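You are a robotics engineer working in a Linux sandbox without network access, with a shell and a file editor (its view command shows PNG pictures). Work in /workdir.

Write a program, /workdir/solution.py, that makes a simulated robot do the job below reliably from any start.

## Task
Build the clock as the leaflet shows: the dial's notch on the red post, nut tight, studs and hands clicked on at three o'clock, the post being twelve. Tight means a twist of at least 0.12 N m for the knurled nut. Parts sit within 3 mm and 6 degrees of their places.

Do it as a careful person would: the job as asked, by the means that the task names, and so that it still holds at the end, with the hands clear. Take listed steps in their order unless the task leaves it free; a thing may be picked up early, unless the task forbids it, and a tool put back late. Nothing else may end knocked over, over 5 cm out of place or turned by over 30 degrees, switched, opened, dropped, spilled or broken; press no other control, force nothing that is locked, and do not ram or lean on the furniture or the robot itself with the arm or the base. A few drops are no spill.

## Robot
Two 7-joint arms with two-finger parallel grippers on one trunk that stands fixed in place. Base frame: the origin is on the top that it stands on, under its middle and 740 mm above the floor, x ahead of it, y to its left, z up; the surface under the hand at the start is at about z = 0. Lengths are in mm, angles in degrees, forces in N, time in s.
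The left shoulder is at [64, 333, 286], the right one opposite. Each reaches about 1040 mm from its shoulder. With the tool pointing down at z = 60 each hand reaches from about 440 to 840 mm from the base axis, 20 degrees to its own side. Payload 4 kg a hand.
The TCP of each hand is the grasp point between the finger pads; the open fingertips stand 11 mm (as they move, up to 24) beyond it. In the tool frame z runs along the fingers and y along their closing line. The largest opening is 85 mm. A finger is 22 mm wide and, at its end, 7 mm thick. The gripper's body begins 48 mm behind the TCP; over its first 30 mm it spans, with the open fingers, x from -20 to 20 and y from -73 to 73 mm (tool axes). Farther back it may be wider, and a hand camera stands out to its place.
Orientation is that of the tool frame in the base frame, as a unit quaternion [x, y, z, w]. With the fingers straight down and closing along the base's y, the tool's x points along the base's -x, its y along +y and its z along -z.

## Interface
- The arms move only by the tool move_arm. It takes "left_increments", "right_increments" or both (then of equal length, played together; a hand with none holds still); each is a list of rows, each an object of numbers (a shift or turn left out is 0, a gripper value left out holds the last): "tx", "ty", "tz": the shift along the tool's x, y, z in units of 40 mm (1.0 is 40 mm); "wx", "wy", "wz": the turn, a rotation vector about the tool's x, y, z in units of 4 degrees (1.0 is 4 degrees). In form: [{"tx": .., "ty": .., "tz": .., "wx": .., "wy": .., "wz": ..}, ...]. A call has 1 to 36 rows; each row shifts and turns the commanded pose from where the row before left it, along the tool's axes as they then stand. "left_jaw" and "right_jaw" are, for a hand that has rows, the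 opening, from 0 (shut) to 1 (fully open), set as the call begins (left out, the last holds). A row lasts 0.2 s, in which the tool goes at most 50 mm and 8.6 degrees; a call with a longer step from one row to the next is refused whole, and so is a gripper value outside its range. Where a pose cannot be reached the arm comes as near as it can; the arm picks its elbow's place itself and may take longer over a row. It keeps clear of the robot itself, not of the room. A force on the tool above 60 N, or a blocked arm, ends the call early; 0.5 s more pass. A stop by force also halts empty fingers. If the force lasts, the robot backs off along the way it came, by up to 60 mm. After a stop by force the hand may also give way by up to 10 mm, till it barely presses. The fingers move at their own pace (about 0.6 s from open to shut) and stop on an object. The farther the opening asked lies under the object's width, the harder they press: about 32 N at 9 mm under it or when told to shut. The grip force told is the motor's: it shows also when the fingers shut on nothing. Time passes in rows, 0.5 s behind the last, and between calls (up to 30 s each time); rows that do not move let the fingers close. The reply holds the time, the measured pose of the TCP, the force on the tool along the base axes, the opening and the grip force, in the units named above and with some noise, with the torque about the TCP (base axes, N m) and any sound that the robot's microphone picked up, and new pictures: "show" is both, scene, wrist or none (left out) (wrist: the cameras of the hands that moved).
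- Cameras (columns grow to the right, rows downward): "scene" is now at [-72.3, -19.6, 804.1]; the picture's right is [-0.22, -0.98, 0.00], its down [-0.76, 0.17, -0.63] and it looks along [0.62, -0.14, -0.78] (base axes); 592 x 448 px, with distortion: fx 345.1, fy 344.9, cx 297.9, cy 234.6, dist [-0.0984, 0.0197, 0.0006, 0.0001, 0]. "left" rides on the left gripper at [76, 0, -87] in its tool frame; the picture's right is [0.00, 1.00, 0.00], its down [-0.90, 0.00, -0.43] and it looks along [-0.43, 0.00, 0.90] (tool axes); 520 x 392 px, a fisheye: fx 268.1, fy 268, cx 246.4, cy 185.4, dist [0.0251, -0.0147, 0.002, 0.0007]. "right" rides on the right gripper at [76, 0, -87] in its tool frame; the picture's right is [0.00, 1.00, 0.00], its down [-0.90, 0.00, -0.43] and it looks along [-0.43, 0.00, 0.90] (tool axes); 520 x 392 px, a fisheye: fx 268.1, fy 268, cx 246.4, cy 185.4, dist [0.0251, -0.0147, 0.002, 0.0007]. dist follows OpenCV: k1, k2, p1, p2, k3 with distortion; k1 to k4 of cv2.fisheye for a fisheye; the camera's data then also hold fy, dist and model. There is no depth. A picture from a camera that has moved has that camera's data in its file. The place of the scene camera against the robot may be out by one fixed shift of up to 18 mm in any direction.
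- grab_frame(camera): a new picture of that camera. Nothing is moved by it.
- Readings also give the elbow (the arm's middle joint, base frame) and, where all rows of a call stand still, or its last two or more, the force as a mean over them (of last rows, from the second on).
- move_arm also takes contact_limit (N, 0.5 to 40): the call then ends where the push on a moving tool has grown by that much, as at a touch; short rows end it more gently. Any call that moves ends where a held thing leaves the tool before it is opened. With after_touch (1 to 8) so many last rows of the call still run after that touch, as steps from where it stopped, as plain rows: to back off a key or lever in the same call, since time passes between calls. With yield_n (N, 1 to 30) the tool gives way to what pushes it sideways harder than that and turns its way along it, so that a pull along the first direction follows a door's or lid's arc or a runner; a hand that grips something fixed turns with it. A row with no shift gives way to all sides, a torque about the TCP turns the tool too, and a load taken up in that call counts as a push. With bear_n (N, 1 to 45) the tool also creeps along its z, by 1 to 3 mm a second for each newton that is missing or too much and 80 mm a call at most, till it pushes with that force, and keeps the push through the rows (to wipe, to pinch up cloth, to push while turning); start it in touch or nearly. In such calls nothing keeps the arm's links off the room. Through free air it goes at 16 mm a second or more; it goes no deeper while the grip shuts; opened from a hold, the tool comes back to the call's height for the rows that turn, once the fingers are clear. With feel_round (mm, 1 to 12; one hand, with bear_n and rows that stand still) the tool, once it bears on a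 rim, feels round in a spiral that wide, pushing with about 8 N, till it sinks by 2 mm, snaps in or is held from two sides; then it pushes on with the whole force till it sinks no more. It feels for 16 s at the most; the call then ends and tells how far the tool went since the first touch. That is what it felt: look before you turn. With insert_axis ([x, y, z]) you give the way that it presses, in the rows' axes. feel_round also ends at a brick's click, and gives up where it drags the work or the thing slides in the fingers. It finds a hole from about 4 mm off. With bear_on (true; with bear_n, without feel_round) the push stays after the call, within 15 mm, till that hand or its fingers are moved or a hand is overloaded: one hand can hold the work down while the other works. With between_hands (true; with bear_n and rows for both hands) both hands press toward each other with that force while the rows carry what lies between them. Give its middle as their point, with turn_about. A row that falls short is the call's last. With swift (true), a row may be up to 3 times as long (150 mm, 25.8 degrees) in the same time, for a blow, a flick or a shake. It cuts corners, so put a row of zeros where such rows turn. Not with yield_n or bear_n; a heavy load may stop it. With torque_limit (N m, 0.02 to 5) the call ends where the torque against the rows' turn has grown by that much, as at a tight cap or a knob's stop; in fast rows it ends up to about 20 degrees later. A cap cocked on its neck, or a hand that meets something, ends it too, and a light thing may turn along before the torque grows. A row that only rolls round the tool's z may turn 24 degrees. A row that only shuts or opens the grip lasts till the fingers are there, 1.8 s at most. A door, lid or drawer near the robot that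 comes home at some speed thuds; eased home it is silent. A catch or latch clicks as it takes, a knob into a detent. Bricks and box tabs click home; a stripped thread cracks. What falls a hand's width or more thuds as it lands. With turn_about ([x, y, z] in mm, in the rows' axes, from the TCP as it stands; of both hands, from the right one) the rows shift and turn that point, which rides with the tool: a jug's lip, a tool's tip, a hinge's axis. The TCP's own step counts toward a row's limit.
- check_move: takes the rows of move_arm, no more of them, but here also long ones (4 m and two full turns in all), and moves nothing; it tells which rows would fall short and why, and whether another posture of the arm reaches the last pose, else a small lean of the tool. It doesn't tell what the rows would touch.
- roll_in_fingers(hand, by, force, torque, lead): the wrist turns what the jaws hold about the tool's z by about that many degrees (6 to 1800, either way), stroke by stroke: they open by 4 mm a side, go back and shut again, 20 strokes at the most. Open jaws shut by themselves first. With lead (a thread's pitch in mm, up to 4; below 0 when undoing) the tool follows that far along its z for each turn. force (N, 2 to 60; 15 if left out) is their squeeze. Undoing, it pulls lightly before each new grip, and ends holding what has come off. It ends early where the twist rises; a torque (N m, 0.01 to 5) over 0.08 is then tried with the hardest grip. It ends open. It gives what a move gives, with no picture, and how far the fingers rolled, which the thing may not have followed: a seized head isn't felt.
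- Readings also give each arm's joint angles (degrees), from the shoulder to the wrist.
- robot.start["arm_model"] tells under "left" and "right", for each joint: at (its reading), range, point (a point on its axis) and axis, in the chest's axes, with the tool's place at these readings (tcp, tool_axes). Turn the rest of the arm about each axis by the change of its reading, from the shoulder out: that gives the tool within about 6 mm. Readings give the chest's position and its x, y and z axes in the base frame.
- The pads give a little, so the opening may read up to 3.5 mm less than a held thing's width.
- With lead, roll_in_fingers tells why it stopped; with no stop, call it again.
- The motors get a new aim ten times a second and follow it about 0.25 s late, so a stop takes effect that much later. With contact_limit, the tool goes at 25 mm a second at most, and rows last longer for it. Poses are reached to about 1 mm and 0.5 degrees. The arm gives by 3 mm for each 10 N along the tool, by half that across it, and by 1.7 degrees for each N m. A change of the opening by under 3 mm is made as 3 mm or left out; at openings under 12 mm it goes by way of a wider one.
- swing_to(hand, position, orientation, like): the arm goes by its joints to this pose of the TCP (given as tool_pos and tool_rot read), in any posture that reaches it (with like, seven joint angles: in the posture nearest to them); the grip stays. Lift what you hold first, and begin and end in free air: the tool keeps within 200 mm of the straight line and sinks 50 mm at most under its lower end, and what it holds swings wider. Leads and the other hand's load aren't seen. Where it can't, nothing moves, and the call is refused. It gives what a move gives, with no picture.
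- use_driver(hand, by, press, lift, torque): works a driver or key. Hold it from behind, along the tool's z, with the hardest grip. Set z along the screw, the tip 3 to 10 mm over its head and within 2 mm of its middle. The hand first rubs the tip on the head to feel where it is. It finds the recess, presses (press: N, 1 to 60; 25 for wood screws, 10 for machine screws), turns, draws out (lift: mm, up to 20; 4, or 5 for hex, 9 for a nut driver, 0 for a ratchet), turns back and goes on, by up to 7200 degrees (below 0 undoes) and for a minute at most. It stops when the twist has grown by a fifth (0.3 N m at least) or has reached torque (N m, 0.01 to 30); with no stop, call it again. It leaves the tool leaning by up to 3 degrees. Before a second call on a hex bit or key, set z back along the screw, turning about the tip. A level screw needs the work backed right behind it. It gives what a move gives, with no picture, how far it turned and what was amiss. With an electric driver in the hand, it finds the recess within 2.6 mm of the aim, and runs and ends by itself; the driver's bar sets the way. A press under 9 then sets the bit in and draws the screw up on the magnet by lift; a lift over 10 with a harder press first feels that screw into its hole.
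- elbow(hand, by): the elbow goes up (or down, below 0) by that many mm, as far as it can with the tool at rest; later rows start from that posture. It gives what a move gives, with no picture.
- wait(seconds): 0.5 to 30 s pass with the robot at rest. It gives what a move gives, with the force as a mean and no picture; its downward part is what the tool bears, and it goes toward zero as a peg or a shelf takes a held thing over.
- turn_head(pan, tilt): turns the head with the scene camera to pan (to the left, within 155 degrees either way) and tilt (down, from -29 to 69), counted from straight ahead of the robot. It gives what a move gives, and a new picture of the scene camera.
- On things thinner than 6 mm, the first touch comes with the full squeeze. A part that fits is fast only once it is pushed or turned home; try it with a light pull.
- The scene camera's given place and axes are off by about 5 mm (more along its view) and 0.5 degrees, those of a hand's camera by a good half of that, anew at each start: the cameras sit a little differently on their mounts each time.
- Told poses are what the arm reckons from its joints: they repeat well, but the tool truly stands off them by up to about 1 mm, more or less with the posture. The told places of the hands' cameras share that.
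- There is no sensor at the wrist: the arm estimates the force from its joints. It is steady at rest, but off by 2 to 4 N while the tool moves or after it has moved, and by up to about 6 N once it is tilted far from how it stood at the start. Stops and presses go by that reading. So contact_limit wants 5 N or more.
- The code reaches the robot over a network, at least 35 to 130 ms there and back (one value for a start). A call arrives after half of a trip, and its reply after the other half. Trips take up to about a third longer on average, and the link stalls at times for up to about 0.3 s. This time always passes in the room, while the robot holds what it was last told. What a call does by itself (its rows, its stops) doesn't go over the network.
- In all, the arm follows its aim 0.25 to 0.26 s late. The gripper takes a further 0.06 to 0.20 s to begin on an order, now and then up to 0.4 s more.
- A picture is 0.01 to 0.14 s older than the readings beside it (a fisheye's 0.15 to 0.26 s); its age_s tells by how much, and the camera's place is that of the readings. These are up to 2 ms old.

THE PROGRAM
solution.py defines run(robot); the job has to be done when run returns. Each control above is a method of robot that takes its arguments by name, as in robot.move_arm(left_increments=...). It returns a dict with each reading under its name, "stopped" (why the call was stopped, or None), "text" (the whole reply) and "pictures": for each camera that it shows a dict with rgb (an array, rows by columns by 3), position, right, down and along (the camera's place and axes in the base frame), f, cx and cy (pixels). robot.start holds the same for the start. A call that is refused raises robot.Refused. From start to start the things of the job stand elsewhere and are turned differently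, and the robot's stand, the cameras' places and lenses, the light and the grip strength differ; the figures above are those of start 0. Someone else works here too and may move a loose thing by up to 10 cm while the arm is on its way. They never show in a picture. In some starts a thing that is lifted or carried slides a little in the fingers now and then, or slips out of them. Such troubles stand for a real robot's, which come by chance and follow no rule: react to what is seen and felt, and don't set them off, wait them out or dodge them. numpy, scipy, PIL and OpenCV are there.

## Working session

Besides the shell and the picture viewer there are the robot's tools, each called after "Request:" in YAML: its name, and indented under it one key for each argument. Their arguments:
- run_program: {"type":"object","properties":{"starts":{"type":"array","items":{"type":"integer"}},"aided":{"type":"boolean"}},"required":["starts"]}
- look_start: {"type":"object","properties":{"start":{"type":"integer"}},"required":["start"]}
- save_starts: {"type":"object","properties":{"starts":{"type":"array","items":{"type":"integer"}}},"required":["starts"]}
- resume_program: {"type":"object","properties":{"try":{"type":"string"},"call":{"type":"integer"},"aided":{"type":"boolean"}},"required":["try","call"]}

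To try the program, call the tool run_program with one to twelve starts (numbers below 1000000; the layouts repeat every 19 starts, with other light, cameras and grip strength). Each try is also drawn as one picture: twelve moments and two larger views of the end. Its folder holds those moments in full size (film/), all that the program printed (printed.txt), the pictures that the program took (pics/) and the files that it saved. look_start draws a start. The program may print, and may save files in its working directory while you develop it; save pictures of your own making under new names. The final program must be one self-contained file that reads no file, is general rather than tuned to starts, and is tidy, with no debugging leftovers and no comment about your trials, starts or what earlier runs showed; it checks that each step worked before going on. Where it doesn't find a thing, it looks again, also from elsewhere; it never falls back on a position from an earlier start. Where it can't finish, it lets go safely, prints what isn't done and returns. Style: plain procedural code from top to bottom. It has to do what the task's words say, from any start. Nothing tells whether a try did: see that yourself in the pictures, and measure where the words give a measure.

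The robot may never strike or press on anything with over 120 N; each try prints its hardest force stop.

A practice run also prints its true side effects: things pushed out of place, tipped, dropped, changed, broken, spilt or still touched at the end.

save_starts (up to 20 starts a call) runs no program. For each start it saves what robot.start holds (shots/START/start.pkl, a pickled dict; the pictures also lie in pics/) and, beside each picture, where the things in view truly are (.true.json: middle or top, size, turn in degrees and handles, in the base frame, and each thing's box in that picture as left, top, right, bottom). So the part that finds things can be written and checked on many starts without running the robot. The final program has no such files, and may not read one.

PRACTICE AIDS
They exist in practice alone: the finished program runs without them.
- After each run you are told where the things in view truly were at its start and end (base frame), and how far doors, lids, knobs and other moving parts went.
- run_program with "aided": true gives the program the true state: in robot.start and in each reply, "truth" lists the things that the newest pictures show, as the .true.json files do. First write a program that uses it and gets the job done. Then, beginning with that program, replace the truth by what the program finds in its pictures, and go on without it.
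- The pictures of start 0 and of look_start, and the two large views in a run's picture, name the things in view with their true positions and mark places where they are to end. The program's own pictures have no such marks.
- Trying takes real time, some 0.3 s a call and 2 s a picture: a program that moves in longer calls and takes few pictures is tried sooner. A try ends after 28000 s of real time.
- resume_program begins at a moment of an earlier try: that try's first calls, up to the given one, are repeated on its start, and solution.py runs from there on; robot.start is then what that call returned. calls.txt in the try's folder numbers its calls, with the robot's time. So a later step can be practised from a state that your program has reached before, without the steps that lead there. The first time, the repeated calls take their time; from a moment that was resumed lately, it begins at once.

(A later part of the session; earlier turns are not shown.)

```bash
cd /workdir; head -c 1500 runs/087_start303/texts.txt; echo; wc runs/087_start303/texts.txt runs/087_start303/joints.txt; sed -n 120,126p runs/087_start303/joints.txt | cut -c1-250; echo; sed -n 141,148p runs/087_start303/joints.txt | cut -c1-250;  echo; sed -n 163,169p runs/087_start303/joints.txt | cut -c1-250; echo; sed -n 186,192p runs/087_start303/joints.txt | cut -c1-250; cat src/zdev.py; sed -n 60,149p src/a_core.py
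```

```text
[1] t: 1.9
left_tool_pos: [329.5, 220.0, 380.3]
left_tool_rot: [-0.001, 1.0, -0.001, 0.001]
left_ft_force: [0.1, -0.2, 1.4]
left_ft_torque: [0.03, -0.03, 0.07]
left_finger_gap: 85.3
left_grip_force: 0.0
left_joint angles: [15.3, -3.0, -6.1, 95.9, -0.4, 86.9, 158.6]
left_elbow: [39.2, 341.1, 706.1]
right_tool_pos: [426.0, -508.9, 339.8]
right_tool_rot: [-0.001, 1.0, 0.0, 0.001]
right_ft_force: [-0.6, 0.1, 0.3]
right_ft_torque: [-0.03, -0.12, -0.01]
right_finger_gap: 85.3
right_grip_force: 0.2
right_joint angles: [7.6, 15.4, 45.3, 86.4, -11.0, 82.6, -141.9]
right_elbow: [176.0, -322.1, 690.0]
left joints allow a turn about the tool's z of: [10.0, -330.0]
chest position: [-0.0, -0.1, 285.8]
chest axes: [[1.0, 0.0001, 0.0], [-0.0001, 1.0, 0.0], [0.0, 0.0, 1.0]]
head pan, tilt: [-22.0, 46.1]
[2] t: 2.7
left_tool_pos: [329.5, 220.0, 380.3]
left_tool_rot: [0.0, 1.0, 0.0, 0.0]
left_ft_force: [0.4, -0.6, 1.2]
left_ft_torque: [0.1, 0.01, 0.06]
left_finger_gap: 85.3
left_grip_force: 0.0
left_joint angles: [15.4, -2.9, -6.1, 95.9, -0.3, 87.1, 158.5]
left_elbow: [40.1, 341.0, 705.9]
right_tool_pos: [425.6, -509.0, 370.5]
right_tool_rot: [-0.001, 1.0, -0.001, 0.002]
right_ft_force: [0.4, -1.4, 1.3]
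right_ft_torque: [0.15, -0.01, -0.05]
right_finger_gap: 85.3
right_grip_force: 0.1
right_joint angles: [7.5, 14.7, 45.6, 81.5, -10.5, 87.9, -142.5]
right_elbow: [170.8, -323.1, 692.1]
right joints allow a turn about the tool's z of: [70.0, -330.0]
chest position: [-0.0, -0.1, 285.8]
chest axes: 
  7993  40403 303328 runs/087_start303/texts.txt
   362   4344  31440 runs/087_start303/joints.txt
  8355  44747 334768 total
[149] arrive<return_dial [15.4, 52.3, 15.3, 94.0, 103.4, 44.1, -58.4] p[757.2, -495.3, 180.9]
[150] move<approach [15.4, 63.1, 14.6, 91.5, 107.6, 47.4, -68.9] p[758.7, -492.8, 93.0]
[151] move<approach [15.4, 64.7, 14.6, 91.1, 108.2, 48.0, -70.4] p[758.6, -493.6, 82.0]
[152] move<shift [15.3, 64.6, 14.4, 90.5, 106.8, 47.8, -68.8] p[758.4, -493.1, 81.0]
[153] return_dial<fit_dial [5.5, 59.2, 6.3, 85.0, 87.4, 32.8, -40.1] p[759.4, -493.0, 48.8]
[154] arrive<leave_dial [5.8, 46.9, 2.4, 88.6, 77.0, 38.0, -26.3] p[739.6, -469.8, 149.9]
[155] arrive<leave_dial [-18.4, 65.3, -36.7, 27.5, 33.0, 92.1, 42.4] p[732.6, -463.5, 169.8]

[172] move<approach [14.5, 63.0, 13.3, 91.1, 107.4, 48.2, -68.1] p[759.7, -492.7, 93.0]
[173] move<approach [14.5, 64.3, 13.2, 91.0, 108.3, 48.7, -69.8] p[758.2, -493.7, 82.3]
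[174] move<shift [14.5, 64.5, 13.2, 91.0, 108.4, 48.7, -69.9] p[758.3, -493.8, 81.1]
[175] return_dial<fit_dial [4.9, 59.2, 5.4, 85.0, 88.3, 33.5, -40.7] p[759.6, -494.0, 48.6]
[176] arrive<leave_dial [5.4, 47.0, 1.6, 88.8, 78.0, 38.6, -27.2] p[739.5, -470.4, 150.2]
[177] arrive<leave_dial [-18.5, 65.5, -37.4, 27.1, 33.4, 92.5, 43.0] p[731.9, -463.8, 170.0]
[178] arrive<travel [-30.2, 45.6, -25.7, 74.4, 29.8, 39.6, -20.4] p[729.1, -530.5, 170.3]
[180] arrive<travel [-9.4, 60.6, -29.2, 47.1, 26.2, 77.2, -11.9] p[718.5, -327.5, 118.6]

[196] arrive<lay_dial [-3.0, 56.8, -28.0, 40.9, 23.5, 85.9, -8.2] p[712.2, -268.7, 190.2]
[197] arrive<travel [-9.6, 61.8, -36.1, 40.4, 31.3, 84.3, 37.1] p[725.5, -320.9, 149.7]
[199] arrive<travel [-6.4, 58.7, -18.9, 42.0, 16.2, 80.7, -55.6] p[726.1, -335.1, 150.3]
[201] arrive<travel [-29.7, 45.5, -25.1, 74.1, 29.2, 40.3, -20.1] p[727.4, -530.4, 169.7]
[203] arrive<travel [-30.9, 42.2, -27.5, 69.3, 26.1, 47.5, -16.3] p[728.8, -530.9, 229.7]
[205] arrive<travel [-26.7, 34.9, -32.7, 71.9, 24.0, 59.0, -16.2] p[680.8, -427.3, 280.4]
[207] arrive<travel [-37.7, 31.4, -33.0, 90.1, 22.8, 44.2, -11.4] p[615.5, -480.6, 219.8]

[227] move<spin_dial [-17.0, 67.1, -18.0, 45.5, 40.5, 52.5, -55.7] p[813.8, -559.4, 63.4]
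[228] move<spin_dial [-16.9, 67.7, -17.7, 45.4, 40.4, 52.0, -55.8] p[814.6, -559.3, 56.6]
[229] move<spin_dial [-16.8, 67.5, -17.5, 46.0, 40.5, 51.4, -56.2] p[814.6, -559.3, 56.6]
[230] spin_dial<fit_dial [-36.3, 73.5, -48.1, 45.2, 37.9, 50.8, 21.6] p[815.5, -553.7, 56.6]
[231] move<spin_dial [-36.3, 72.0, -50.3, 43.5, 38.8, 54.6, 21.5] p[815.6, -554.1, 85.9]
[232] arrive<travel [-28.9, 45.3, -23.5, 73.9, 27.3, 39.8, -18.7] p[729.5, -530.4, 170.1]
[234] arrive<travel [-9.1, 60.1, -27.6, 47.5, 24.6, 76.6, -11.4] p[718.1, -327.9, 119.4]
# ---- development hooks
import pickle as _pk, sys as _sys
np.set_printoptions(linewidth=200, suppress=True, precision=2)
_look, _command, _print = look, command, print
_log = open("log.txt", "w")
def log(*a): _print(*a, file=_log, flush=True)
def print(*a): log(*a); _print(*a)
def _state(): return {k: x for k, x in known.items() if k not in ("robot", "reply")}
def _truth(r):
    if "truth" in r: known["truth"] = r["truth"]
def tru(name):
    return [t for t in known.get("truth", []) if t["name"] == name]
def look(camera="right"):
    r = known["robot"].grab_frame(camera=camera); _truth(r)
    v = view_of(r["pictures"][camera], camera)
    n = known["npic"] = known.get("npic", 0) + 1
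    d = {k: x for k, x in v.items() if k not in ("image", "free")}
    known["ncall"] = known.get("ncall", 0) + 1
    d["known"] = _state()
    d["who"] = [_sys._getframe(i).f_code.co_name for i in (1, 2)]
    _pk.dump(d, open("v%03d.pkl" % n, "wb"))
    log("   [%d] pic %d %s %s" % (known["ncall"], n, camera, d["who"]))
    if "truth" in r: open("truth.txt", "a").write("pic %d: %s\n" % (n, "; ".join("%s %s y%s t%s" % (t["name"], t["centre"], t["yaw"], t["tilt"]) for t in r["truth"] if t["name"] not in ("leaflet", "clock work board"))))
    return v
def command(name, **a):
    known["ncall"] = known.get("ncall", 0) + 1
    r = _command(name, **a)
    h = "left" if ("left_increments" in a or a.get("hand") == "left") else "right"
    opts = {k.replace("_increments", "").replace("contact_limit", "cl"): (len(x) if k.endswith("increments") else (round(x, 2) if isinstance(x, float) else x)) for k, x in a.items() if k not in ("position", "orientation", "like") and x is not None}
    extra = {k: x for k, x in r.items() if not k.startswith(("left", "right", "chest", "head", "stopped")) and k not in ("text", "pictures", "t", "stopped", "truth")}
    e = pose(h)[0] - known["aim"][h][0]
    log("   [%d] t%.0f %s%s p%s e%s F%s g%s/%s %s %s" % (known["ncall"], r["t"], "" if name == "move_arm" else name, str(opts).replace("'", ""), r[h + "_tool_pos"], np.round(e, 1), r[h + "_ft_force"], r[h + "_finger_gap"], r[h + "_grip_force"], (r["stopped"] or "")[:250], str(extra)[:500] if extra else ""))
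    open("joints.txt", "a").write("[%d] %s %s p%s\n" % (known["ncall"], _sys._getframe(2).f_code.co_name + "<" + _sys._getframe(3).f_code.co_name, r["right_joint angles"], r["right_tool_pos"]))
    open("texts.txt", "a").write("[%d] %s\n" % (known["ncall"], r["text"]))
    return r
def mark(label):
    _pk.dump(_state(), open("state_%s.pkl" % label, "wb")); log("== mark", label, "call", known.get("ncall", 0))
def begin(robot, path=None):
    known.update(robot=robot, reply=robot.start, clicks=0, counted=0, missed=[], drags=0, fitted=[], studded=[], mount={c: np.zeros(6) for c in ("left", "right", "scene")})
    known["aim"] = {h: pose(h) for h in ("left", "right")}
    _truth(robot.start)
    if path:
        known.update(_pk.loads(path))
def true_offset(place):
    T = [np.array(t["centre"]) - place[:3] for t in known.get("truth", [])]
    return min(T, key=lambda d: np.hypot(*d[:2]) + 0.3 * abs(d[2] - 5)) if T else np.zeros(3)
STEPS = [(n, lambda n=n: fit_part(n)) for n in ORDER]
def turn_vector(matrix):
    return Rotation.from_matrix(matrix).as_rotvec(degrees=True)


def at(xy, z):
    return np.array([xy[0], xy[1], z], float)


def apart(a, b):
    return float(np.hypot(a[0] - b[0], a[1] - b[1]))


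def to_base(place, points):
    return np.asarray(points, float) @ turn(UP * place[3]).T + place[:3]


def to_local(place, points):
    return (np.asarray(points, float) - place[:3]) @ turn(UP * place[3])


def downward(yaw, lean=0.0):
    """Tool pointing down, its camera looking along yaw, the fingers leaning that way by lean."""
    return turn(UP * yaw) @ turn([0.0, 180.0 - lean, 0.0])


# ---------------------------------------------------------------- moving the arms

def command(name, **arguments):
    known["reply"] = getattr(known["robot"], name)(**{key: value for key, value in arguments.items() if value is not None})
    heard = str(known["reply"].get("heard", ""))
    known["clicks"] += heard.count("snap") - heard.count("pop")
    if "left the tool" in str(known["reply"]["stopped"]):
        known["lost"] = pose()[0]
    if "on something outside" in str(known["reply"]["stopped"]):
        raise Trouble("the arm has run into something")
    return known["reply"]


def pose(hand="right"):
    reply = known["reply"]
    return np.array(reply[hand + "_tool_pos"], float), Rotation.from_quat(reply[hand + "_tool_rot"]).as_matrix()


def gap(hand="right"):
    return known["reply"][hand + "_finger_gap"]


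def force(hand="right"):
    return np.array(known["reply"][hand + "_ft_force"], float)


def tip_reach(opening):
    """How far the fingertips stand beyond the TCP at this opening."""
    return np.sqrt(57.4 ** 2 - (opening / 2 - 5.4) ** 2) - 33.1


def follow(hand, poses, step=45.0, swing=8.0, still=0, jaw=None, **options):
    """Goes through the poses on straight lines, from the pose last commanded."""
    position, rotation = known["aim"][hand]
    rows = []
    for goal, goal_rotation in poses:
        spin = turn_vector(rotation.T @ goal_rotation)
        rolls_only = np.linalg.norm(goal - position) < 0.01 and np.hypot(*spin[:2]) < 0.01
        count = int(max(np.linalg.norm(goal - position) / step, np.linalg.norm(spin) / (22 if rolls_only else swing))) + 1
        for i in range(count):
            shift = (rotation @ turn(spin * i / count)).T @ (goal - position) / count
            values = np.r_[shift / 40, spin / count / 4]
            rows.append(dict(zip(("tx", "ty", "tz", "wx", "wy", "wz"), map(float, values))))
        position, rotation = np.array(goal, float), goal_rotation
    rows += [{}] * still
    if jaw is not None:
        options[hand + "_jaw"] = float(np.clip(jaw / 85, 0, 1))
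    known["aim"][hand] = position, rotation
    for first in range(0, len(rows), 36):
        reply = command("move_arm", **{hand + "_increments": rows[first:first + 36]}, **options)
        if reply["stopped"]:
            known["aim"][hand] = pose(hand)
            break
    return reply


def move(position, rotation=None, hand="right", **options):
    rotation = known["aim"][hand][1] if rotation is None else rotation
    return follow(hand, [(np.array(position, float), rotation)], **options)


def shift(vector, hand="right", **options):
    return move(known["aim"][hand][0] + vector, None, hand, **options)
```

```bash
cd /workdir; grep "^   \[1\(4[3-9]\|6[5-9]\|7[01]\|8[7-9]\|9[0-7]\)\]" runs/087_start303/log.txt | cut -c1-230; grep "^   \[2[45][0-9]\]" runs/087_start303/log.txt | cut -c1-200; grep "^\[1\(4[3-9]\|6[5-9]\|7[01]\|8[7-9]\|9[0-7]\)\]" runs/087_start303/joints.txt; grep "dial lowered" runs/087_start300/log.txt; grep -n "dial" runs/087_start303/truth.txt | sed 's/^\([0-9]*:pic [0-9]*\):.*\(clock dial[^;]*\).*/\1 \2/' | head -30
```

```text
   [143] t229 {right: 6} p[764.2, -496.2, 121.3] e[-0.3 -0.4 -0. ] F[0.3, -1.5, -2.7] g6.1/34.9  
   [144] t237 {right: 17} p[708.5, -241.4, 140.9] e[-1.2 -1.   0.5] F[0.1, -1.8, -0.7] g6.1/34.5  
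   [145] t238 {right: 1} p[708.1, -241.4, 139.2] e[-1.6 -1.  25.8] F[0.8, -2.3, -0.8] g6.1/35.1  
   [146] t240 {right: 4, cl: 5} p[707.9, -241.4, 132.0] e[-3.  -1.7 26.6] F[0.3, -1.6, -0.5] g6.1/35.3  
   [147] t242 {right: 3, cl: 5} p[708.0, -240.9, 128.1] e[-3.7 -1.6 27.7] F[0.5, -1.8, -0.8] g6.1/35.5  
   [148] t244 {right: 9, cl: 5} p[706.9, -241.2, 118.7] e[-4.8 -2.1 40.3] F[-0.6, -2.2, -0.9] g6.1/34.9  
   [149] t249 {right: 20} p[757.2, -495.3, 180.9] e[-0.9 -2.2 39.6] F[1.2, -1.7, -2.6] g6.1/35.5  
   [165] t281 {right: 6} p[762.0, -497.8, 121.8] e[ 0.1 -0.3  0.5] F[0.8, -2.8, -3.5] g6.1/35.1  
   [166] t285 {right: 18} p[709.2, -241.1, 141.0] e[ 0.3 -0.5  0.6] F[0.4, -2.6, -2.7] g6.1/35.6  
   [167] t287 {right: 1} p[708.4, -241.3, 130.8] e[-0.5 -0.7 17.4] F[0.5, -2.8, -2.5] g6.1/34.9  
   [168] t288 {right: 4, cl: 5} p[708.0, -241.8, 123.4] e[-1.2 -1.6 18. ] F[0.4, -2.7, -1.6] g6.1/35.6  
   [169] t289 {right: 3, cl: 5} p[707.7, -241.9, 119.5] e[-1.9 -2.3 19.1] F[0.5, -2.7, -1.6] g6.1/34.8  
   [170] t294 {right: 9, cl: 5} p[706.8, -242.7, 103.3] e[-3.3 -3.6 24.9] F[0.6, -2.4, -2.7] g6.1/35.0  
   [171] t299 {right: 20} p[757.7, -495.4, 164.9] e[-0.4 -2.3 23.6] F[0.5, -2.4, -2.9] g6.1/35.4  
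   [187] t331 {right: 6} p[760.4, -494.2, 121.6] e[0.6 0.3 0.3] F[1.3, -2.5, -2.0] g6.1/34.5  
   [188] t335 {right: 17} p[709.0, -241.0, 140.3] e[ 0.4 -0.5 -0.1] F[-0.3, -2.1, -1.2] g6.1/34.8  
   [189] t347 {right: 1} p[707.6, -241.4, 122.7] e[-1.  -0.9  9.3] F[-0.1, -2.0, -2.3] g6.1/35.3  
   [190] t350 {right: 4, cl: 5} p[707.1, -241.2, 115.5] e[-2.2 -1.3 10.1] F[-0.3, -1.7, -1.5] g6.1/35.0  
   [191] t351 {right: 3, cl: 5} p[707.1, -240.9, 112.3] e[-3.  -1.3 11.9] F[-0.2, -1.1, -1.5] g6.1/35.2  
   [192] t356 {right: 9, cl: 5} p[706.1, -241.4, 93.1] e[-4.5 -2.  14.7] F[0.5, -1.2, -2.4] g6.1/35.3  
   [193] t358 {right: 3, right_jaw: 0.21} p[706.0, -241.4, 93.6] e[-4.6 -2.  15.2] F[0.8, -1.5, -1.7] g18.0/0.1  
   [194] t359 {right: 12, cl: 10} p[706.0, -241.5, 93.6] e[ -0.5 -36.8  15.2] F[0.7, -1.5, -1.8] g18.0/0.2  
   [195] t360 {right: 4} p[705.5, -241.7, 173.3] e[ -1.  -37.   14.9] F[0.0, -1.7, -0.2] g18.0/0.0  
   [196] t363 {right: 13, right_jaw: 1.0} p[712.2, -268.7, 190.2] e[ 0.3 -0.4  0.2] F[-0.8, -1.1, 0.0] g85.0/0.2  
   [197] t366 {right: 8, right_jaw: 1.0} p[725.5, -320.9, 149.7] e[ 0.1 -0.7 -0.3] F[-1.0, -0.6, 1.9] g85.0/0.1  
   [240] t443 {right: 12} p[762.1, -493.9, 81.1] e[ 0.9  0.5 -0.2] F[0.5, -2.4, -1.5] g6.1/35.5  
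   [241] t444 {right: 6} p[761.6, -494.6, 122.2] e[ 0.4 -0.2  0.9] F[1.7, -2.9, -1.3] g6.1/35.1  
   [242] t448 {right: 17} p[700.6, -242.0, 139.5] e[ 1.3  0.1 -0.9] F[0.8, -2.2, -2.1] g6.1/35.4  
   [243] t449 {right: 1} p[699.2, -242.0, 114.6] e[-0.1  0.1  1.2] F[-0.8, -2.1, -1.7] g6.1/34.5  
   [244] t450 {right: 3, cl: 5} p[699.1, -242.1, 106.4] e[-0.3  0.2 -0.1] F[-0.8, -2.6, -1.1] g6.1/35.1  
   [245] t451 {right: 2, cl: 5} p[698.7, -242.9, 101.5] e[-0.9 -0.6 -0.5] F[-0.5, -2.6, -0.8] g6.1/34.9  
   [246] t454 {right: 9, cl: 5} p[699.3, -242.1, 80.5] e[-0.5 -0.1  0.1] F[0.1, -2.5, -1.3] g6.1/35.4  
   [247] t455 {right: 3, right_jaw: 0.21} p[699.3, -242.1, 80.2] e[-0.5 -0.1 -0.2] F[0.2, -2.6, -0.7] g18.0/0.1  
   [248] t458 {right: 12, cl: 10} p[691.0, -208.0, 79.9] e[-0.9 -0.1 -0.5] F[0.0, -2.0, -1.3] g18.0/0.1  
   [249] t459 {right: 4} p[691.6, -207.6, 160.6] e[-0.3  0.3  0.2] F[-0.2, -2.1, -1.2] g18.0/0.1  
   [250] t462 {right: 13, right_jaw: 1.0} p[705.4, -269.4, 190.2] e[-0.2 -0.   0.2] F[-0.9, -1.6, 0.4] g85.0/0.1  
   [251] t465 {right: 8, right_jaw: 1.0} p[726.0, -320.4, 149.5] e[ 0.5 -0.2 -0.5] F[-1.0, -2.8, 0.8] g85.0/0.1  
   [252] pic 44 right ['dial_on_jig', 'seat_dial']
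   [253] t469 {right: 18, right_jaw: 1.0} p[725.9, -335.1, 149.5] e[ 0.3  0.4 -0.5] F[-0.6, -1.0, 1.5] g85.0/0.1  
   [254] pic 45 right ['dial_on_jig', 'seat_dial']
   [255] t472 {right: 15, right_jaw: 1.0} p[505.9, -186.9, 190.5] e[-0.5 -0.3  0.5] F[-1.0, -1.0, 2.1] g85.0/0.0  
   [256] pic 46 right ['look_out', 'guesses']
   [257] t474 {right: 6, right_jaw: 1.0} p[501.7, -276.9, 120.0] e[-0.4  0.2  0. ] F[-0.2, -1.1, 1.5] g85.0/0.1  
   [258] pic 47 right ['close_views', 'find']
   [259] t476 {right: 4} p[562.0, -229.4, 119.7] e[ 0.7  0.1 -0.3] F[-0.6, -1.3, 1.5] g85.0/0.0  
[143] move<shift [39.8, 78.3, 64.1, 87.3, 31.9, 12.6, -22.6] p[764.2, -496.2, 121.3]
[144] arrive<lay_dial [32.6, 96.9, 1.6, 2.2, 75.2, 113.8, -13.7] p[708.5, -241.4, 140.9]
[145] move<approach [32.6, 97.0, 1.6, 2.2, 75.1, 113.8, -13.8] p[708.1, -241.4, 139.2]
[146] move<approach [32.6, 98.0, 1.8, 1.1, 75.0, 113.8, -13.8] p[707.9, -241.4, 132.0]
[147] move<approach [32.8, 97.7, 4.6, 2.3, 71.7, 113.3, -14.8] p[708.0, -240.9, 128.1]
[148] move<approach [32.8, 98.9, 7.3, 1.1, 68.9, 113.3, -14.7] p[706.9, -241.2, 118.7]
[149] arrive<return_dial [15.4, 52.3, 15.3, 94.0, 103.4, 44.1, -58.4] p[757.2, -495.3, 180.9]
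[165] move<shift [21.9, 61.8, 26.7, 91.7, 101.3, 37.8, -67.6] p[762.0, -497.8, 121.8]
[166] arrive<lay_dial [33.1, 96.5, 21.7, 2.5, 55.4, 113.4, -13.8] p[709.2, -241.1, 141.0]
[167] move<approach [33.1, 97.4, 22.5, 2.3, 54.3, 113.2, -13.9] p[708.4, -241.3, 130.8]
[168] move<approach [33.1, 98.0, 23.2, 2.3, 53.3, 112.9, -14.6] p[708.0, -241.8, 123.4]
[169] move<approach [32.9, 98.7, 23.4, 1.1, 53.2, 113.2, -14.2] p[707.7, -241.9, 119.5]
[170] move<approach [32.8, 100.0, 9.3, 1.2, 66.3, 112.6, -16.0] p[706.8, -242.7, 103.3]
[171] arrive<return_dial [14.5, 54.0, 13.9, 93.6, 104.5, 45.4, -60.0] p[757.7, -495.4, 164.9]
[187] move<shift [21.4, 61.3, 25.2, 92.2, 102.2, 38.7, -67.6] p[760.4, -494.2, 121.6]
[188] arrive<lay_dial [33.1, 96.7, 21.5, 2.3, 55.6, 113.4, -13.4] p[709.0, -241.0, 140.3]
[189] move<approach [33.1, 98.6, 26.8, 1.1, 50.3, 113.3, -14.1] p[707.6, -241.4, 122.7]
[190] move<approach [33.1, 98.7, 19.3, 2.0, 56.9, 112.8, -15.3] p[707.1, -241.2, 115.5]
[191] move<approach [33.0, 99.3, 19.5, 1.1, 56.9, 112.9, -15.1] p[707.1, -240.9, 112.3]
[192] move<approach [33.0, 100.8, 13.1, 1.2, 62.6, 112.2, -16.7] p[706.1, -241.4, 93.1]
[193] move<shift [33.0, 100.8, 13.1, 1.2, 62.6, 112.2, -16.6] p[706.0, -241.4, 93.6]
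[194] move<shift [33.0, 100.8, 13.1, 1.2, 62.6, 112.2, -16.6] p[706.0, -241.5, 93.6]
[195] arrive<lay_dial [34.4, 86.1, 9.2, 21.7, 64.8, 109.0, -21.7] p[705.5, -241.7, 173.3]
[196] arrive<lay_dial [-3.0, 56.8, -28.0, 40.9, 23.5, 85.9, -8.2] p[712.2, -268.7, 190.2]
[197] arrive<travel [-9.6, 61.8, -36.1, 40.4, 31.3, 84.3, 37.1] p[725.5, -320.9, 149.7]
  dial lowered to [ 0.47  0.46 82.81]
  dial lowered to [ 0.09  0.11 65.11]
1:pic 1: clock jig [723.0, -323.0, 38.0] y-51.0 t0; clock movement [395.0, -189.0, 30.0] y134.0 t0; rubber washer [557.0, -143.0, 17.0] y135.0 t0; poured dial [808.0, -556.0, 39.0] y100.0 t0; brass washer [522.0, -108.0, 17.0] y135.0 t0; knurled nut [561.0, -230.0, 10.0] y-77.0 t0; hour stud [520.0, -165.0, 13.0] y176.0 t0; hour stud [537.0, -107.0, 13.0] y-51.0 t0; hour stud [504.0, -142.0, 13.0] y63.0 t0; hour stud [400.0, -92.0, 7.0] y133.0 t0; hour hand [477.0, -280.0, 21.0] y135.0 t0; minute hand [432.0, -312.0, 21.0] y45.0 t0
2:pic 2: clock jig [723.0, -323.0, 38.0] y-51.0 t0; clock movement [395.0, -189.0, 30.0] y134.0 t0; rubber washer [557.0, -143.0, 17.0] y135.0 t0; poured dial [808.0, -556.0, 39.0] y100.0 t0; brass washer [522.0, -108.0, 17.0] y135.0 t0; knurled nut [561.0, -230.0, 10.0] y-77.0 t0; hour stud [520.0, -165.0, 13.0] y176.0 t0; hour stud [537.0, -107.0, 13.0] y-51.0 t0; hour stud [504.0, -142.0, 13.0] y63.0 t0; hour stud [400.0, -92.0, 7.0] y133.0 t0; hour hand [477.0, -280.0, 21.0] y135.0 t0; minute hand [432.0, -312.0, 21.0] y45.0 t0
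3:pic 3: clock jig [723.0, -323.0, 38.0] y-51.0 t0; clock movement [395.0, -189.0, 30.0] y134.0 t0; rubber washer [557.0, -143.0, 17.0] y135.0 t0; poured dial [808.0, -556.0, 39.0] y100.0 t0; brass washer [522.0, -108.0, 17.0] y135.0 t0; knurled nut [561.0, -230.0, 10.0] y-77.0 t0; hour stud [520.0, -165.0, 13.0] y176.0 t0; hour stud [537.0, -107.0, 13.0] y-51.0 t0; hour stud [504.0, -142.0, 13.0] y63.0 t0; hour stud [400.0, -92.0, 7.0] y133.0 t0; hour hand [477.0, -280.0, 21.0] y135.0 t0; minute hand [432.0, -312.0, 21.0] y45.0 t0
4:pic 4: clock jig [723.0, -323.0, 38.0] y-51.0 t0; clock movement [395.0, -189.0, 30.0] y134.0 t0; rubber washer [557.0, -143.0, 17.0] y135.0 t0; poured dial [808.0, -556.0, 39.0] y100.0 t0; brass washer [522.0, -108.0, 17.0] y135.0 t0; knurled nut [561.0, -230.0, 10.0] y-77.0 t0; hour stud [520.0, -165.0, 13.0] y176.0 t0; hour stud [504.0, -142.0, 13.0] y63.0 t0; hour stud [400.0, -92.0, 7.0] y133.0 t0; hour hand [477.0, -280.0, 21.0] y135.0 t0; minute hand [432.0, -312.0, 21.0] y45.0 t0
5:pic 5: clock jig [723.0, -323.0, 38.0] y-51.0 t0; clock movement [395.0, -189.0, 30.0] y134.0 t0; rubber washer [557.0, -143.0, 17.0] y135.0 t0; poured dial [808.0, -556.0, 39.0] y100.0 t0; brass washer [522.0, -108.0, 17.0] y135.0 t0; knurled nut [561.0, -230.0, 10.0] y-77.0 t0; hour stud [520.0, -165.0, 13.0] y176.0 t0; hour stud [537.0, -107.0, 13.0] y-51.0 t0; hour stud [504.0, -142.0, 13.0] y63.0 t0; hour stud [400.0, -92.0, 7.0] y133.0 t0; hour hand [477.0, -280.0, 21.0] y135.0 t0; minute hand [432.0, -312.0, 21.0] y45.0 t0
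6:pic 6: clock jig [723.0, -323.0, 38.0] y-51.0 t0; clock movement [395.0, -189.0, 30.0] y134.0 t0; rubber washer [557.0, -143.0, 17.0] y135.0 t0; poured dial [808.0, -556.0, 39.0] y100.0 t0; brass washer [522.0, -108.0, 17.0] y135.0 t0; knurled nut [561.0, -230.0, 10.0] y-77.0 t0; hour stud [520.0, -165.0, 13.0] y176.0 t0; hour stud [504.0, -142.0, 13.0] y63.0 t0; hour stud [400.0, -92.0, 7.0] y133.0 t0; hour hand [477.0, -280.0, 21.0] y135.0 t0; minute hand [432.0, -312.0, 21.0] y45.0 t0
7:pic 7: clock jig [723.0, -323.0, 38.0] y-51.0 t0; clock movement [395.0, -189.0, 30.0] y134.0 t0; rubber washer [557.0, -143.0, 17.0] y135.0 t0; poured dial [808.0, -556.0, 39.0] y100.0 t0; brass washer [522.0, -108.0, 17.0] y135.0 t0; knurled nut [561.0, -230.0, 10.0] y-77.0 t0; hour stud [520.0, -165.0, 13.0] y176.0 t0; hour stud [537.0, -107.0, 13.0] y-51.0 t0; hour stud [504.0, -142.0, 13.0] y63.0 t0; hour stud [400.0, -92.0, 7.0] y133.0 t0; hour hand [477.0, -280.0, 21.0] y135.0 t0; minute hand [432.0, -312.0, 21.0] y45.0 t0
8:pic 8: clock jig [723.0, -323.0, 38.0] y-51.0 t0; clock movement [395.0, -189.0, 30.0] y134.0 t0; rubber washer [557.0, -143.0, 17.0] y135.0 t0; poured dial [808.0, -556.0, 39.0] y100.0 t0; brass washer [522.0, -108.0, 17.0] y135.0 t0; knurled nut [561.0, -230.0, 10.0] y-77.0 t0; hour stud [520.0, -165.0, 13.0] y176.0 t0; hour stud [537.0, -107.0, 13.0] y-51.0 t0; hour stud [504.0, -142.0, 13.0] y63.0 t0; hour stud [400.0, -92.0, 7.0] y133.0 t0; hour hand [477.0, -280.0, 21.0] y135.0 t0; minute hand [432.0, -312.0, 21.0] y45.0 t0
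9:pic 9: clock jig [723.0, -323.0, 38.0] y-51.0 t0; clock movement [395.0, -189.0, 30.0] y134.0 t0; rubber washer [557.0, -143.0, 17.0] y135.0 t0; poured dial [808.0, -556.0, 39.0] y100.0 t0; brass washer [522.0, -108.0, 17.0] y135.0 t0; knurled nut [561.0, -230.0, 10.0] y-77.0 t0; hour stud [520.0, -165.0, 13.0] y176.0 t0; hour stud [504.0, -142.0, 13.0] y63.0 t0; hour stud [400.0, -92.0, 7.0] y133.0 t0; hour hand [477.0, -280.0, 21.0] y135.0 t0; minute hand [432.0, -312.0, 21.0] y45.0 t0
10:pic 10: clock jig [723.0, -323.0, 38.0] y-51.0 t0; clock movement [395.0, -189.0, 30.0] y134.0 t0; rubber washer [557.0, -143.0, 17.0] y135.0 t0; poured dial [808.0, -556.0, 39.0] y100.0 t0; brass washer [522.0, -108.0, 17.0] y135.0 t0; knurled nut [561.0, -230.0, 10.0] y-77.0 t0; hour stud [520.0, -165.0, 13.0] y176.0 t0; hour stud [537.0, -107.0, 13.0] y-51.0 t0; hour stud [504.0, -142.0, 13.0] y63.0 t0; hour stud [400.0, -92.0, 7.0] y133.0 t0; hour hand [477.0, -280.0, 21.0] y135.0 t0; minute hand [432.0, -312.0, 21.0] y45.0 t0
11:pic 11: clock jig [723.0, -323.0, 38.0] y-51.0 t0; clock movement [395.0, -189.0, 30.0] y134.0 t0; rubber washer [557.0, -143.0, 17.0] y135.0 t0; poured dial [808.0, -556.0, 39.0] y100.0 t0; brass washer [522.0, -108.0, 17.0] y135.0 t0; knurled nut [561.0, -230.0, 10.0] y-77.0 t0; hour stud [520.0, -165.0, 13.0] y176.0 t0; hour stud [537.0, -107.0, 13.0] y-51.0 t0; hour stud [504.0, -142.0, 13.0] y63.0 t0; hour stud [400.0, -92.0, 7.0] y133.0 t0; hour hand [477.0, -280.0, 21.0] y135.0 t0; minute hand [432.0, -312.0, 21.0] y45.0 t0
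12:pic 12: clock jig [723.0, -323.0, 38.0] y-51.0 t0; clock movement [562.0, -261.0, 118.0] y137.0 t0; rubber washer [557.0, -143.0, 17.0] y135.0 t0; poured dial [808.0, -556.0, 39.0] y100.0 t0; brass washer [522.0, -108.0, 17.0] y135.0 t0; knurled nut [561.0, -230.0, 10.0] y-77.0 t0; hour stud [520.0, -165.0, 13.0] y176.0 t0; hour stud [537.0, -107.0, 13.0] y-51.0 t0; hour stud [504.0, -142.0, 13.0] y63.0 t0; hour stud [400.0, -92.0, 7.0] y133.0 t0; hour hand [477.0, -280.0, 21.0] y135.0 t0; minute hand [432.0, -312.0, 21.0] y45.0 t0
13:pic 13: clock jig [723.0, -323.0, 38.0] y-51.0 t0; clock movement [718.0, -327.0, 118.0] y129.0 t0; rubber washer [557.0, -143.0, 17.0] y135.0 t0; poured dial [808.0, -556.0, 39.0] y100.0 t0; brass washer [522.0, -108.0, 17.0] y135.0 t0; knurled nut [561.0, -230.0, 10.0] y-77.0 t0; hour stud [520.0, -165.0, 13.0] y176.0 t0; hour stud [537.0, -107.0, 13.0] y-51.0 t0; hour stud [504.0, -142.0, 13.0] y63.0 t0; hour stud [400.0, -92.0, 7.0] y133.0 t0; hour hand [477.0, -280.0, 21.0] y135.0 t0; minute hand [432.0, -312.0, 21.0] y45.0 t0
14:pic 14: clock jig [723.0, -323.0, 38.0] y-51.0 t0; clock movement [718.0, -328.0, 60.0] y129.0 t0; rubber washer [557.0, -143.0, 17.0] y135.0 t0; poured dial [808.0, -556.0, 39.0] y100.0 t0; brass washer [522.0, -108.0, 17.0] y135.0 t0; knurled nut [561.0, -230.0, 10.0] y-77.0 t0; hour stud [521.0, -165.0, 13.0] y176.0 t0; hour stud [537.0, -107.0, 13.0] y-51.0 t0; hour stud [504.0, -142.0, 13.0] y63.0 t0; hour stud [400.0, -92.0, 7.0] y133.0 t0; hour hand [477.0, -280.0, 21.0] y135.0 t0; minute hand [432.0, -312.0, 21.0] y45.0 t0
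15:pic 15: clock jig [723.0, -323.0, 38.0] y-51.0 t0; clock movement [718.0, -328.0, 60.0] y129.0 t0; rubber washer [557.0, -143.0, 17.0] y135.0 t0; poured dial [808.0, -556.0, 39.0] y100.0 t0; brass washer [522.0, -108.0, 17.0] y135.0 t0; knurled nut [561.0, -230.0, 10.0] y-77.0 t0; hour stud [521.0, -165.0, 13.0] y176.0 t0; hour stud [537.0, -107.0, 13.0] y-51.0 t0; hour stud [504.0, -142.0, 13.0] y63.0 t0; hour stud [400.0, -92.0, 7.0] y133.0 t0; hour hand [477.0, -280.0, 21.0] y135.0 t0; minute hand [432.0, -312.0, 21.0] y45.0 t0
16:pic 16: clock jig [723.0, -323.0, 38.0] y-51.0 t0; clock movement [718.0, -328.0, 60.0] y129.0 t0; rubber washer [557.0, -143.0, 17.0] y135.0 t0; poured dial [808.0, -556.0, 39.0] y100.0 t0; brass washer [522.0, -108.0, 17.0] y135.0 t0; knurled nut [561.0, -230.0, 10.0] y-77.0 t0; hour stud [521.0, -165.0, 13.0] y176.0 t0; hour stud [537.0, -107.0, 13.0] y-51.0 t0; hour stud [504.0, -142.0, 13.0] y63.0 t0; hour stud [400.0, -92.0, 7.0] y133.0 t0; hour hand [477.0, -280.0, 21.0] y135.0 t0; minute hand [432.0, -312.0, 21.0] y45.0 t0
17:pic 17: clock jig [723.0, -323.0, 38.0] y-51.0 t0; clock movement [718.0, -328.0, 60.0] y129.0 t0; rubber washer [557.0, -143.0, 17.0] y135.0 t0; poured dial [808.0, -556.0, 39.0] y100.0 t0; brass washer [522.0, -108.0, 17.0] y135.0 t0; knurled nut [561.0, -230.0, 10.0] y-77.0 t0; hour stud [521.0, -165.0, 13.0] y176.0 t0; hour stud [537.0, -107.0, 13.0] y-51.0 t0; hour stud [504.0, -142.0, 13.0] y63.0 t0; hour stud [400.0, -92.0, 7.0] y133.0 t0; hour hand [477.0, -280.0, 21.0] y135.0 t0; minute hand [432.0, -312.0, 21.0] y45.0 t0
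18:pic 18: clock jig [723.0, -323.0, 38.0] y-51.0 t0; clock movement [718.0, -328.0, 60.0] y129.0 t0; rubber washer [557.0, -143.0, 17.0] y135.0 t0; poured dial [808.0, -556.0, 39.0] y100.0 t0; brass washer [522.0, -108.0, 17.0] y135.0 t0; knurled nut [561.0, -230.0, 10.0] y-77.0 t0; hour stud [521.0, -165.0, 13.0] y176.0 t0; hour stud [537.0, -107.0, 13.0] y-51.0 t0; hour stud [504.0, -142.0, 13.0] y63.0 t0; hour stud [400.0, -92.0, 7.0] y133.0 t0; hour hand [477.0, -280.0, 21.0] y135.0 t0; minute hand [432.0, -312.0, 21.0] y45.0 t0
19:pic 19: clock jig [723.0, -323.0, 38.0] y-51.0 t0; clock movement [718.0, -328.0, 60.0] y129.0 t0; rubber washer [557.0, -143.0, 17.0] y135.0 t0; poured dial [808.0, -556.0, 39.0] y100.0 t0; brass washer [522.0, -108.0, 17.0] y135.0 t0; knurled nut [561.0, -230.0, 10.0] y-77.0 t0; hour stud [521.0, -165.0, 13.0] y176.0 t0; hour stud [537.0, -107.0, 13.0] y-51.0 t0; hour stud [504.0, -142.0, 13.0] y63.0 t0; hour stud [400.0, -92.0, 7.0] y133.0 t0; hour hand [477.0, -280.0, 21.0] y135.0 t0; minute hand [432.0, -312.0, 21.0] y45.0 t0
20:pic 20: clock jig [723.0, -323.0, 38.0] y-51.0 t0; clock movement [718.0, -328.0, 60.0] y129.0 t0; rubber washer [608.0, -200.0, 105.0] y36.0 t0; poured dial [808.0, -556.0, 39.0] y100.0 t0; brass washer [522.0, -108.0, 17.0] y135.0 t0; knurled nut [561.0, -230.0, 10.0] y-77.0 t0; hour stud [521.0, -165.0, 13.0] y176.0 t0; hour stud [537.0, -107.0, 13.0] y-51.0 t0; hour stud [504.0, -142.0, 13.0] y63.0 t0; hour stud [400.0, -92.0, 7.0] y133.0 t0; hour hand [477.0, -280.0, 21.0] y135.0 t0; minute hand [432.0, -312.0, 21.0] y45.0 t0
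21:pic 21: clock jig [723.0, -323.0, 38.0] y-51.0 t0; clock movement [718.0, -328.0, 60.0] y129.0 t0; rubber washer [719.0, -328.0, 106.0] y23.0 t0; poured dial [808.0, -556.0, 39.0] y100.0 t0; brass washer [522.0, -108.0, 17.0] y135.0 t0; knurled nut [561.0, -230.0, 10.0] y-77.0 t0; hour stud [521.0, -165.0, 13.0] y176.0 t0; hour stud [504.0, -142.0, 13.0] y63.0 t0; hour stud [400.0, -92.0, 7.0] y133.0 t0; hour hand [477.0, -280.0, 21.0] y135.0 t0; minute hand [432.0, -312.0, 21.0] y45.0 t0
22:pic 22: clock jig [723.0, -323.0, 38.0] y-51.0 t0; clock movement [718.0, -327.0, 60.0] y128.0 t0; rubber washer [718.0, -328.0, 69.0] y16.0 t33; poured dial [808.0, -556.0, 39.0] y100.0 t0; brass washer [522.0, -108.0, 17.0] y135.0 t0; knurled nut [561.0, -230.0, 10.0] y-77.0 t0; hour stud [521.0, -165.0, 13.0] y176.0 t0; hour stud [537.0, -107.0, 13.0] y-51.0 t0; hour stud [504.0, -142.0, 13.0] y63.0 t0; hour stud [400.0, -92.0, 7.0] y133.0 t0; hour hand [477.0, -280.0, 21.0] y135.0 t0; minute hand [432.0, -312.0, 21.0] y45.0 t0
23:pic 23: clock jig [723.0, -323.0, 38.0] y-51.0 t0; clock movement [718.0, -328.0, 60.0] y129.0 t0; rubber washer [718.0, -327.0, 54.0] y5.0 t0; poured dial [808.0, -556.0, 39.0] y100.0 t0; brass washer [522.0, -108.0, 17.0] y135.0 t0; knurled nut [561.0, -230.0, 10.0] y-77.0 t0; hour stud [521.0, -165.0, 13.0] y176.0 t0; hour stud [504.0, -142.0, 13.0] y63.0 t0; hour stud [400.0, -92.0, 7.0] y133.0 t0; hour hand [477.0, -280.0, 21.0] y135.0 t0; minute hand [432.0, -312.0, 21.0] y45.0 t0
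24:pic 24: clock jig [723.0, -323.0, 38.0] y-51.0 t0; clock movement [718.0, -328.0, 60.0] y129.0 t0; rubber washer [718.0, -327.0, 54.0] y5.0 t0; poured dial [810.0, -556.0, 39.0] y34.0 t0; brass washer [522.0, -108.0, 17.0] y135.0 t0; knurled nut [561.0, -230.0, 10.0] y-77.0 t0; hour stud [521.0, -165.0, 13.0] y176.0 t0; hour stud [504.0, -142.0, 13.0] y63.0 t0; hour stud [400.0, -92.0, 7.0] y133.0 t0; hour hand [477.0, -280.0, 21.0] y135.0 t0; minute hand [432.0, -312.0, 21.0] y45.0 t0
25:pic 25: clock jig [723.0, -323.0, 38.0] y-51.0 t0; clock movement [718.0, -328.0, 60.0] y129.0 t0; rubber washer [718.0, -327.0, 54.0] y5.0 t0; poured dial [810.0, -556.0, 39.0] y-16.0 t0; brass washer [522.0, -108.0, 17.0] y135.0 t0; knurled nut [561.0, -230.0, 10.0] y-77.0 t0; hour stud [521.0, -165.0, 13.0] y176.0 t0; hour stud [504.0, -142.0, 13.0] y63.0 t0; hour stud [400.0, -92.0, 7.0] y133.0 t0; hour hand [477.0, -280.0, 21.0] y135.0 t0; minute hand [432.0, -312.0, 21.0] y45.0 t0
26:pic 26: clock jig [723.0, -323.0, 38.0] y-51.0 t0; clock movement [718.0, -328.0, 60.0] y129.0 t0; rubber washer [718.0, -327.0, 54.0] y5.0 t0; poured dial [811.0, -557.0, 39.0] y-23.0 t0; brass washer [522.0, -108.0, 17.0] y135.0 t0; knurled nut [561.0, -230.0, 10.0] y-77.0 t0; hour stud [521.0, -165.0, 13.0] y176.0 t0; hour stud [504.0, -142.0, 13.0] y63.0 t0; hour stud [400.0, -92.0, 7.0] y133.0 t0; hour hand [477.0, -280.0, 21.0] y135.0 t0; minute hand [432.0, -312.0, 21.0] y45.0 t0
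27:pic 27: clock jig [723.0, -323.0, 38.0] y-51.0 t0; clock movement [718.0, -328.0, 60.0] y129.0 t0; rubber washer [718.0, -327.0, 54.0] y5.0 t0; poured dial [811.0, -557.0, 39.0] y-23.0 t0; brass washer [522.0, -108.0, 17.0] y135.0 t0; knurled nut [561.0, -230.0, 10.0] y-77.0 t0; hour stud [521.0, -165.0, 13.0] y176.0 t0; hour stud [537.0, -107.0, 13.0] y-51.0 t0; hour stud [504.0, -142.0, 13.0] y63.0 t0; hour stud [400.0, -92.0, 7.0] y133.0 t0; hour hand [477.0, -280.0, 21.0] y135.0 t0; minute hand [432.0, -312.0, 21.0] y45.0 t0
28:pic 28: clock jig [723.0, -323.0, 38.0] y-51.0 t0; clock movement [718.0, -328.0, 60.0] y129.0 t0; rubber washer [718.0, -327.0, 54.0] y5.0 t0; poured dial [811.0, -562.0, 39.0] y-22.0 t0; brass washer [522.0, -108.0, 17.0] y135.0 t0; knurled nut [561.0, -230.0, 10.0] y-77.0 t0; hour stud [521.0, -165.0, 13.0] y176.0 t0; hour stud [504.0, -142.0, 13.0] y63.0 t0; hour stud [400.0, -92.0, 7.0] y133.0 t0; hour hand [477.0, -280.0, 21.0] y135.0 t0; minute hand [432.0, -312.0, 21.0] y45.0 t0
29:pic 29: clock jig [723.0, -323.0, 38.0] y-51.0 t0; clock movement [718.0, -328.0, 60.0] y129.0 t0; rubber washer [718.0, -327.0, 54.0] y5.0 t0; poured dial [811.0, -562.0, 39.0] y-22.0 t0; brass washer [522.0, -108.0, 17.0] y135.0 t0; knurled nut [561.0, -230.0, 10.0] y-77.0 t0; hour stud [521.0, -165.0, 13.0] y176.0 t0; hour stud [537.0, -107.0, 13.0] y-51.0 t0; hour stud [504.0, -142.0, 13.0] y63.0 t0; hour stud [400.0, -92.0, 7.0] y133.0 t0; hour hand [477.0, -280.0, 21.0] y135.0 t0; minute hand [432.0, -312.0, 21.0] y45.0 t0
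30:pic 30: clock jig [723.0, -323.0, 38.0] y-51.0 t0; clock movement [718.0, -328.0, 60.0] y129.0 t0; rubber washer [718.0, -327.0, 54.0] y5.0 t0; poured dial [814.0, -559.0, 39.0] y-18.0 t0; brass washer [522.0, -108.0, 17.0] y135.0 t0; knurled nut [561.0, -230.0, 10.0] y-77.0 t0; hour stud [521.0, -165.0, 13.0] y176.0 t0; hour stud [504.0, -142.0, 13.0] y63.0 t0; hour stud [400.0, -92.0, 7.0] y133.0 t0; hour hand [477.0, -280.0, 21.0] y135.0 t0; minute hand [432.0, -312.0, 21.0] y45.0 t0
```

```bash
cd /workdir; sed -n 1,48p src/a_core.py; sed -n 1,40p src/c_jig.py; grep -o "^pic [0-9]*: clock jig [^;]*" runs/087_start303/truth.txt | awk '{k=$5$6$7$8; if(k!=p) print; p=k}'; grep "track\|^jig" runs/087_start303/log.txt | cut -c1-140 | sed -n 1,22p
```

```text
"""Builds the poured wall clock in its jig, in the leaflet's order.

Lengths are in mm, angles in degrees, forces in N. A "place" is [x, y, z, yaw] in the base frame.
"""
from itertools import product

import cv2
import numpy as np
from scipy.ndimage import map_coordinates, uniform_filter1d
from scipy.spatial.transform import Rotation

# The robot.
SHOULDER = np.array([60.0, -330.0, 286.0])      # of the right arm, which does the work
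WRIST, REACH = 310.0, 715.0                     # TCP to wrist, and shoulder to wrist at most
UPPER_ARM, FOREARM = 418.0, 314.5
POSTURE = [5.0, 20.0, 0.0, 85.0, 0.0, 75.0, 0.0]  # its joint angles with the elbow up and the wrist bent down
CAMERA = np.array([76.0, 0.0, -87.0])           # in the tool's axes
UP, STILL = np.array([0.0, 0.0, 1.0]), np.zeros(3)
TRAVEL_Z = 125.0                                # TCP height at which a held part clears everything on the board

# What is fixed on the board, in the board's axes: middle, half sizes and top.
BOARD, RACK, BAR = (0, 0, 380, 167, 6), (265, -17, 66, 12, 18), (270, -92, 45, 4, 16)
HAND_RESTS = [(204, 61, 31, 7, 18), (214, 116, 41, 7, 18)]
PEDESTAL = (-225, 22, 36)

# The clock in its jig: the height of each part's underside, and the radius of the stud holes and the posts.
SEAT = {"movement": 36.0, "rubber washer": 52.0, "dial": 55.0, "brass washer": 61.0, "nut": 62.6, "stud": 61.0,
        "hour hand": 71.6, "minute hand": 78.1}
JIG_LEVELS = [14.0, 36.0, 43.0, 52.0, 61.0]     # its plate, its nest, its rim, the movement's top and the dial's
BUSH_TOP, SHAFT_TOP = 70.5, 84.5
DIAL_RADIUS, HOLE_RADIUS, RED_POST_RADIUS = 85.0, 68.75, 82.0

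# Everything that the program knows while it runs.
known = {}


class Trouble(Exception):
    """A step that cannot be completed."""


# ---------------------------------------------------------------- geometry

def heading(angle):
    return np.array([np.cos(np.radians(angle)), np.sin(np.radians(angle)), 0.0])


def angle_of(vector):
    return np.degrees(np.arctan2(vector[1], vector[0]))
# ---------------------------------------------------------------- the board and the jig

POSTS = [HOLE_RADIUS * heading(way)[:2] for way in (0, 90, 180, 270)]
JIG_RIM = np.vstack([box(36.8, 36.8, 43)] + [ring(7, 55, middle=post, count=16) for post in POSTS])

# Where the hand camera looks for things from: the TCP in the board's axes.
LOOKOUTS = [(250, -25, 190), (250, 120, 190), (30, -25, 190), (30, 110, 190), (420, 20, 190), (-130, -10, 190)]


def find_board():
    """Finds the blue board with the scene camera."""
    def pattern(x, y):
        distance = strip(-BOARD[2], BOARD[2], BOARD[3])(x, y)
        return 2 * (distance < 0) - (distance < 30) - (distance < -40)

    for pan in (None, -25, -50, 0, 25):
        if pan is not None:
            command("turn_head", pan=pan, tilt=50)
        view = look("scene")
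        blueness = -np.clip(warmth(view), -0.8, 0.8)
        place, score = match(view, blueness, [650, -300], BOARD[4], 500, 7, pattern, 460, np.arange(46, 226, 2))[0]
        log("board", place, score)
        if score > 0.13:
            known["board"] = np.r_[at(place, 0), place[3]]
            return
    raise Trouble("the work board is not in sight")


def look_out(u, v, z):
    """A view across the board from this point above it."""
    point = to_base(known["board"], [u, v, z])
    lean = lean_for(point + 30 * heading(bearing(point)))
    travel(point, known["board"][3] + (90 if lean == 0 else 50), lean, jaw=85)
    return look()


def measure_board():
    """Corrects the board's place by its stud rack."""
    for lookout in LOOKOUTS[:2] + [(230, -10, 150)]:
        view, board = look_out(*lookout), known["board"]
pic 1: clock jig [723.0, -323.0, 38.0] y-51.0 t0
jig [ 718.13 -327.12    0.     38.86] [-0.97  0.86 -4.13 -0.08 -0.1  -0.03] 0.9871323529411765
  track [ 0.31  0.3   0.   -0.02] 0.631578947368421
  track [-0.33 -0.31  0.    0.01] 1.0
  track [ 0.55 -0.34  0.    0.09] 0.9540229885057471
  track [-0.3   0.23  0.   -0.04] 1.0
  track [ 0.24 -0.18  0.   -0.05] 0.9885057471264368
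  track [0.05 0.02 0.   0.01] 1.0
  track [-0.01 -0.12  0.    0.04] 1.0
  track [-0.24  0.11  0.   -0.04] 1.0
  track [ 0.16  0.03  0.   -0.01] 0.9885057471264368
```

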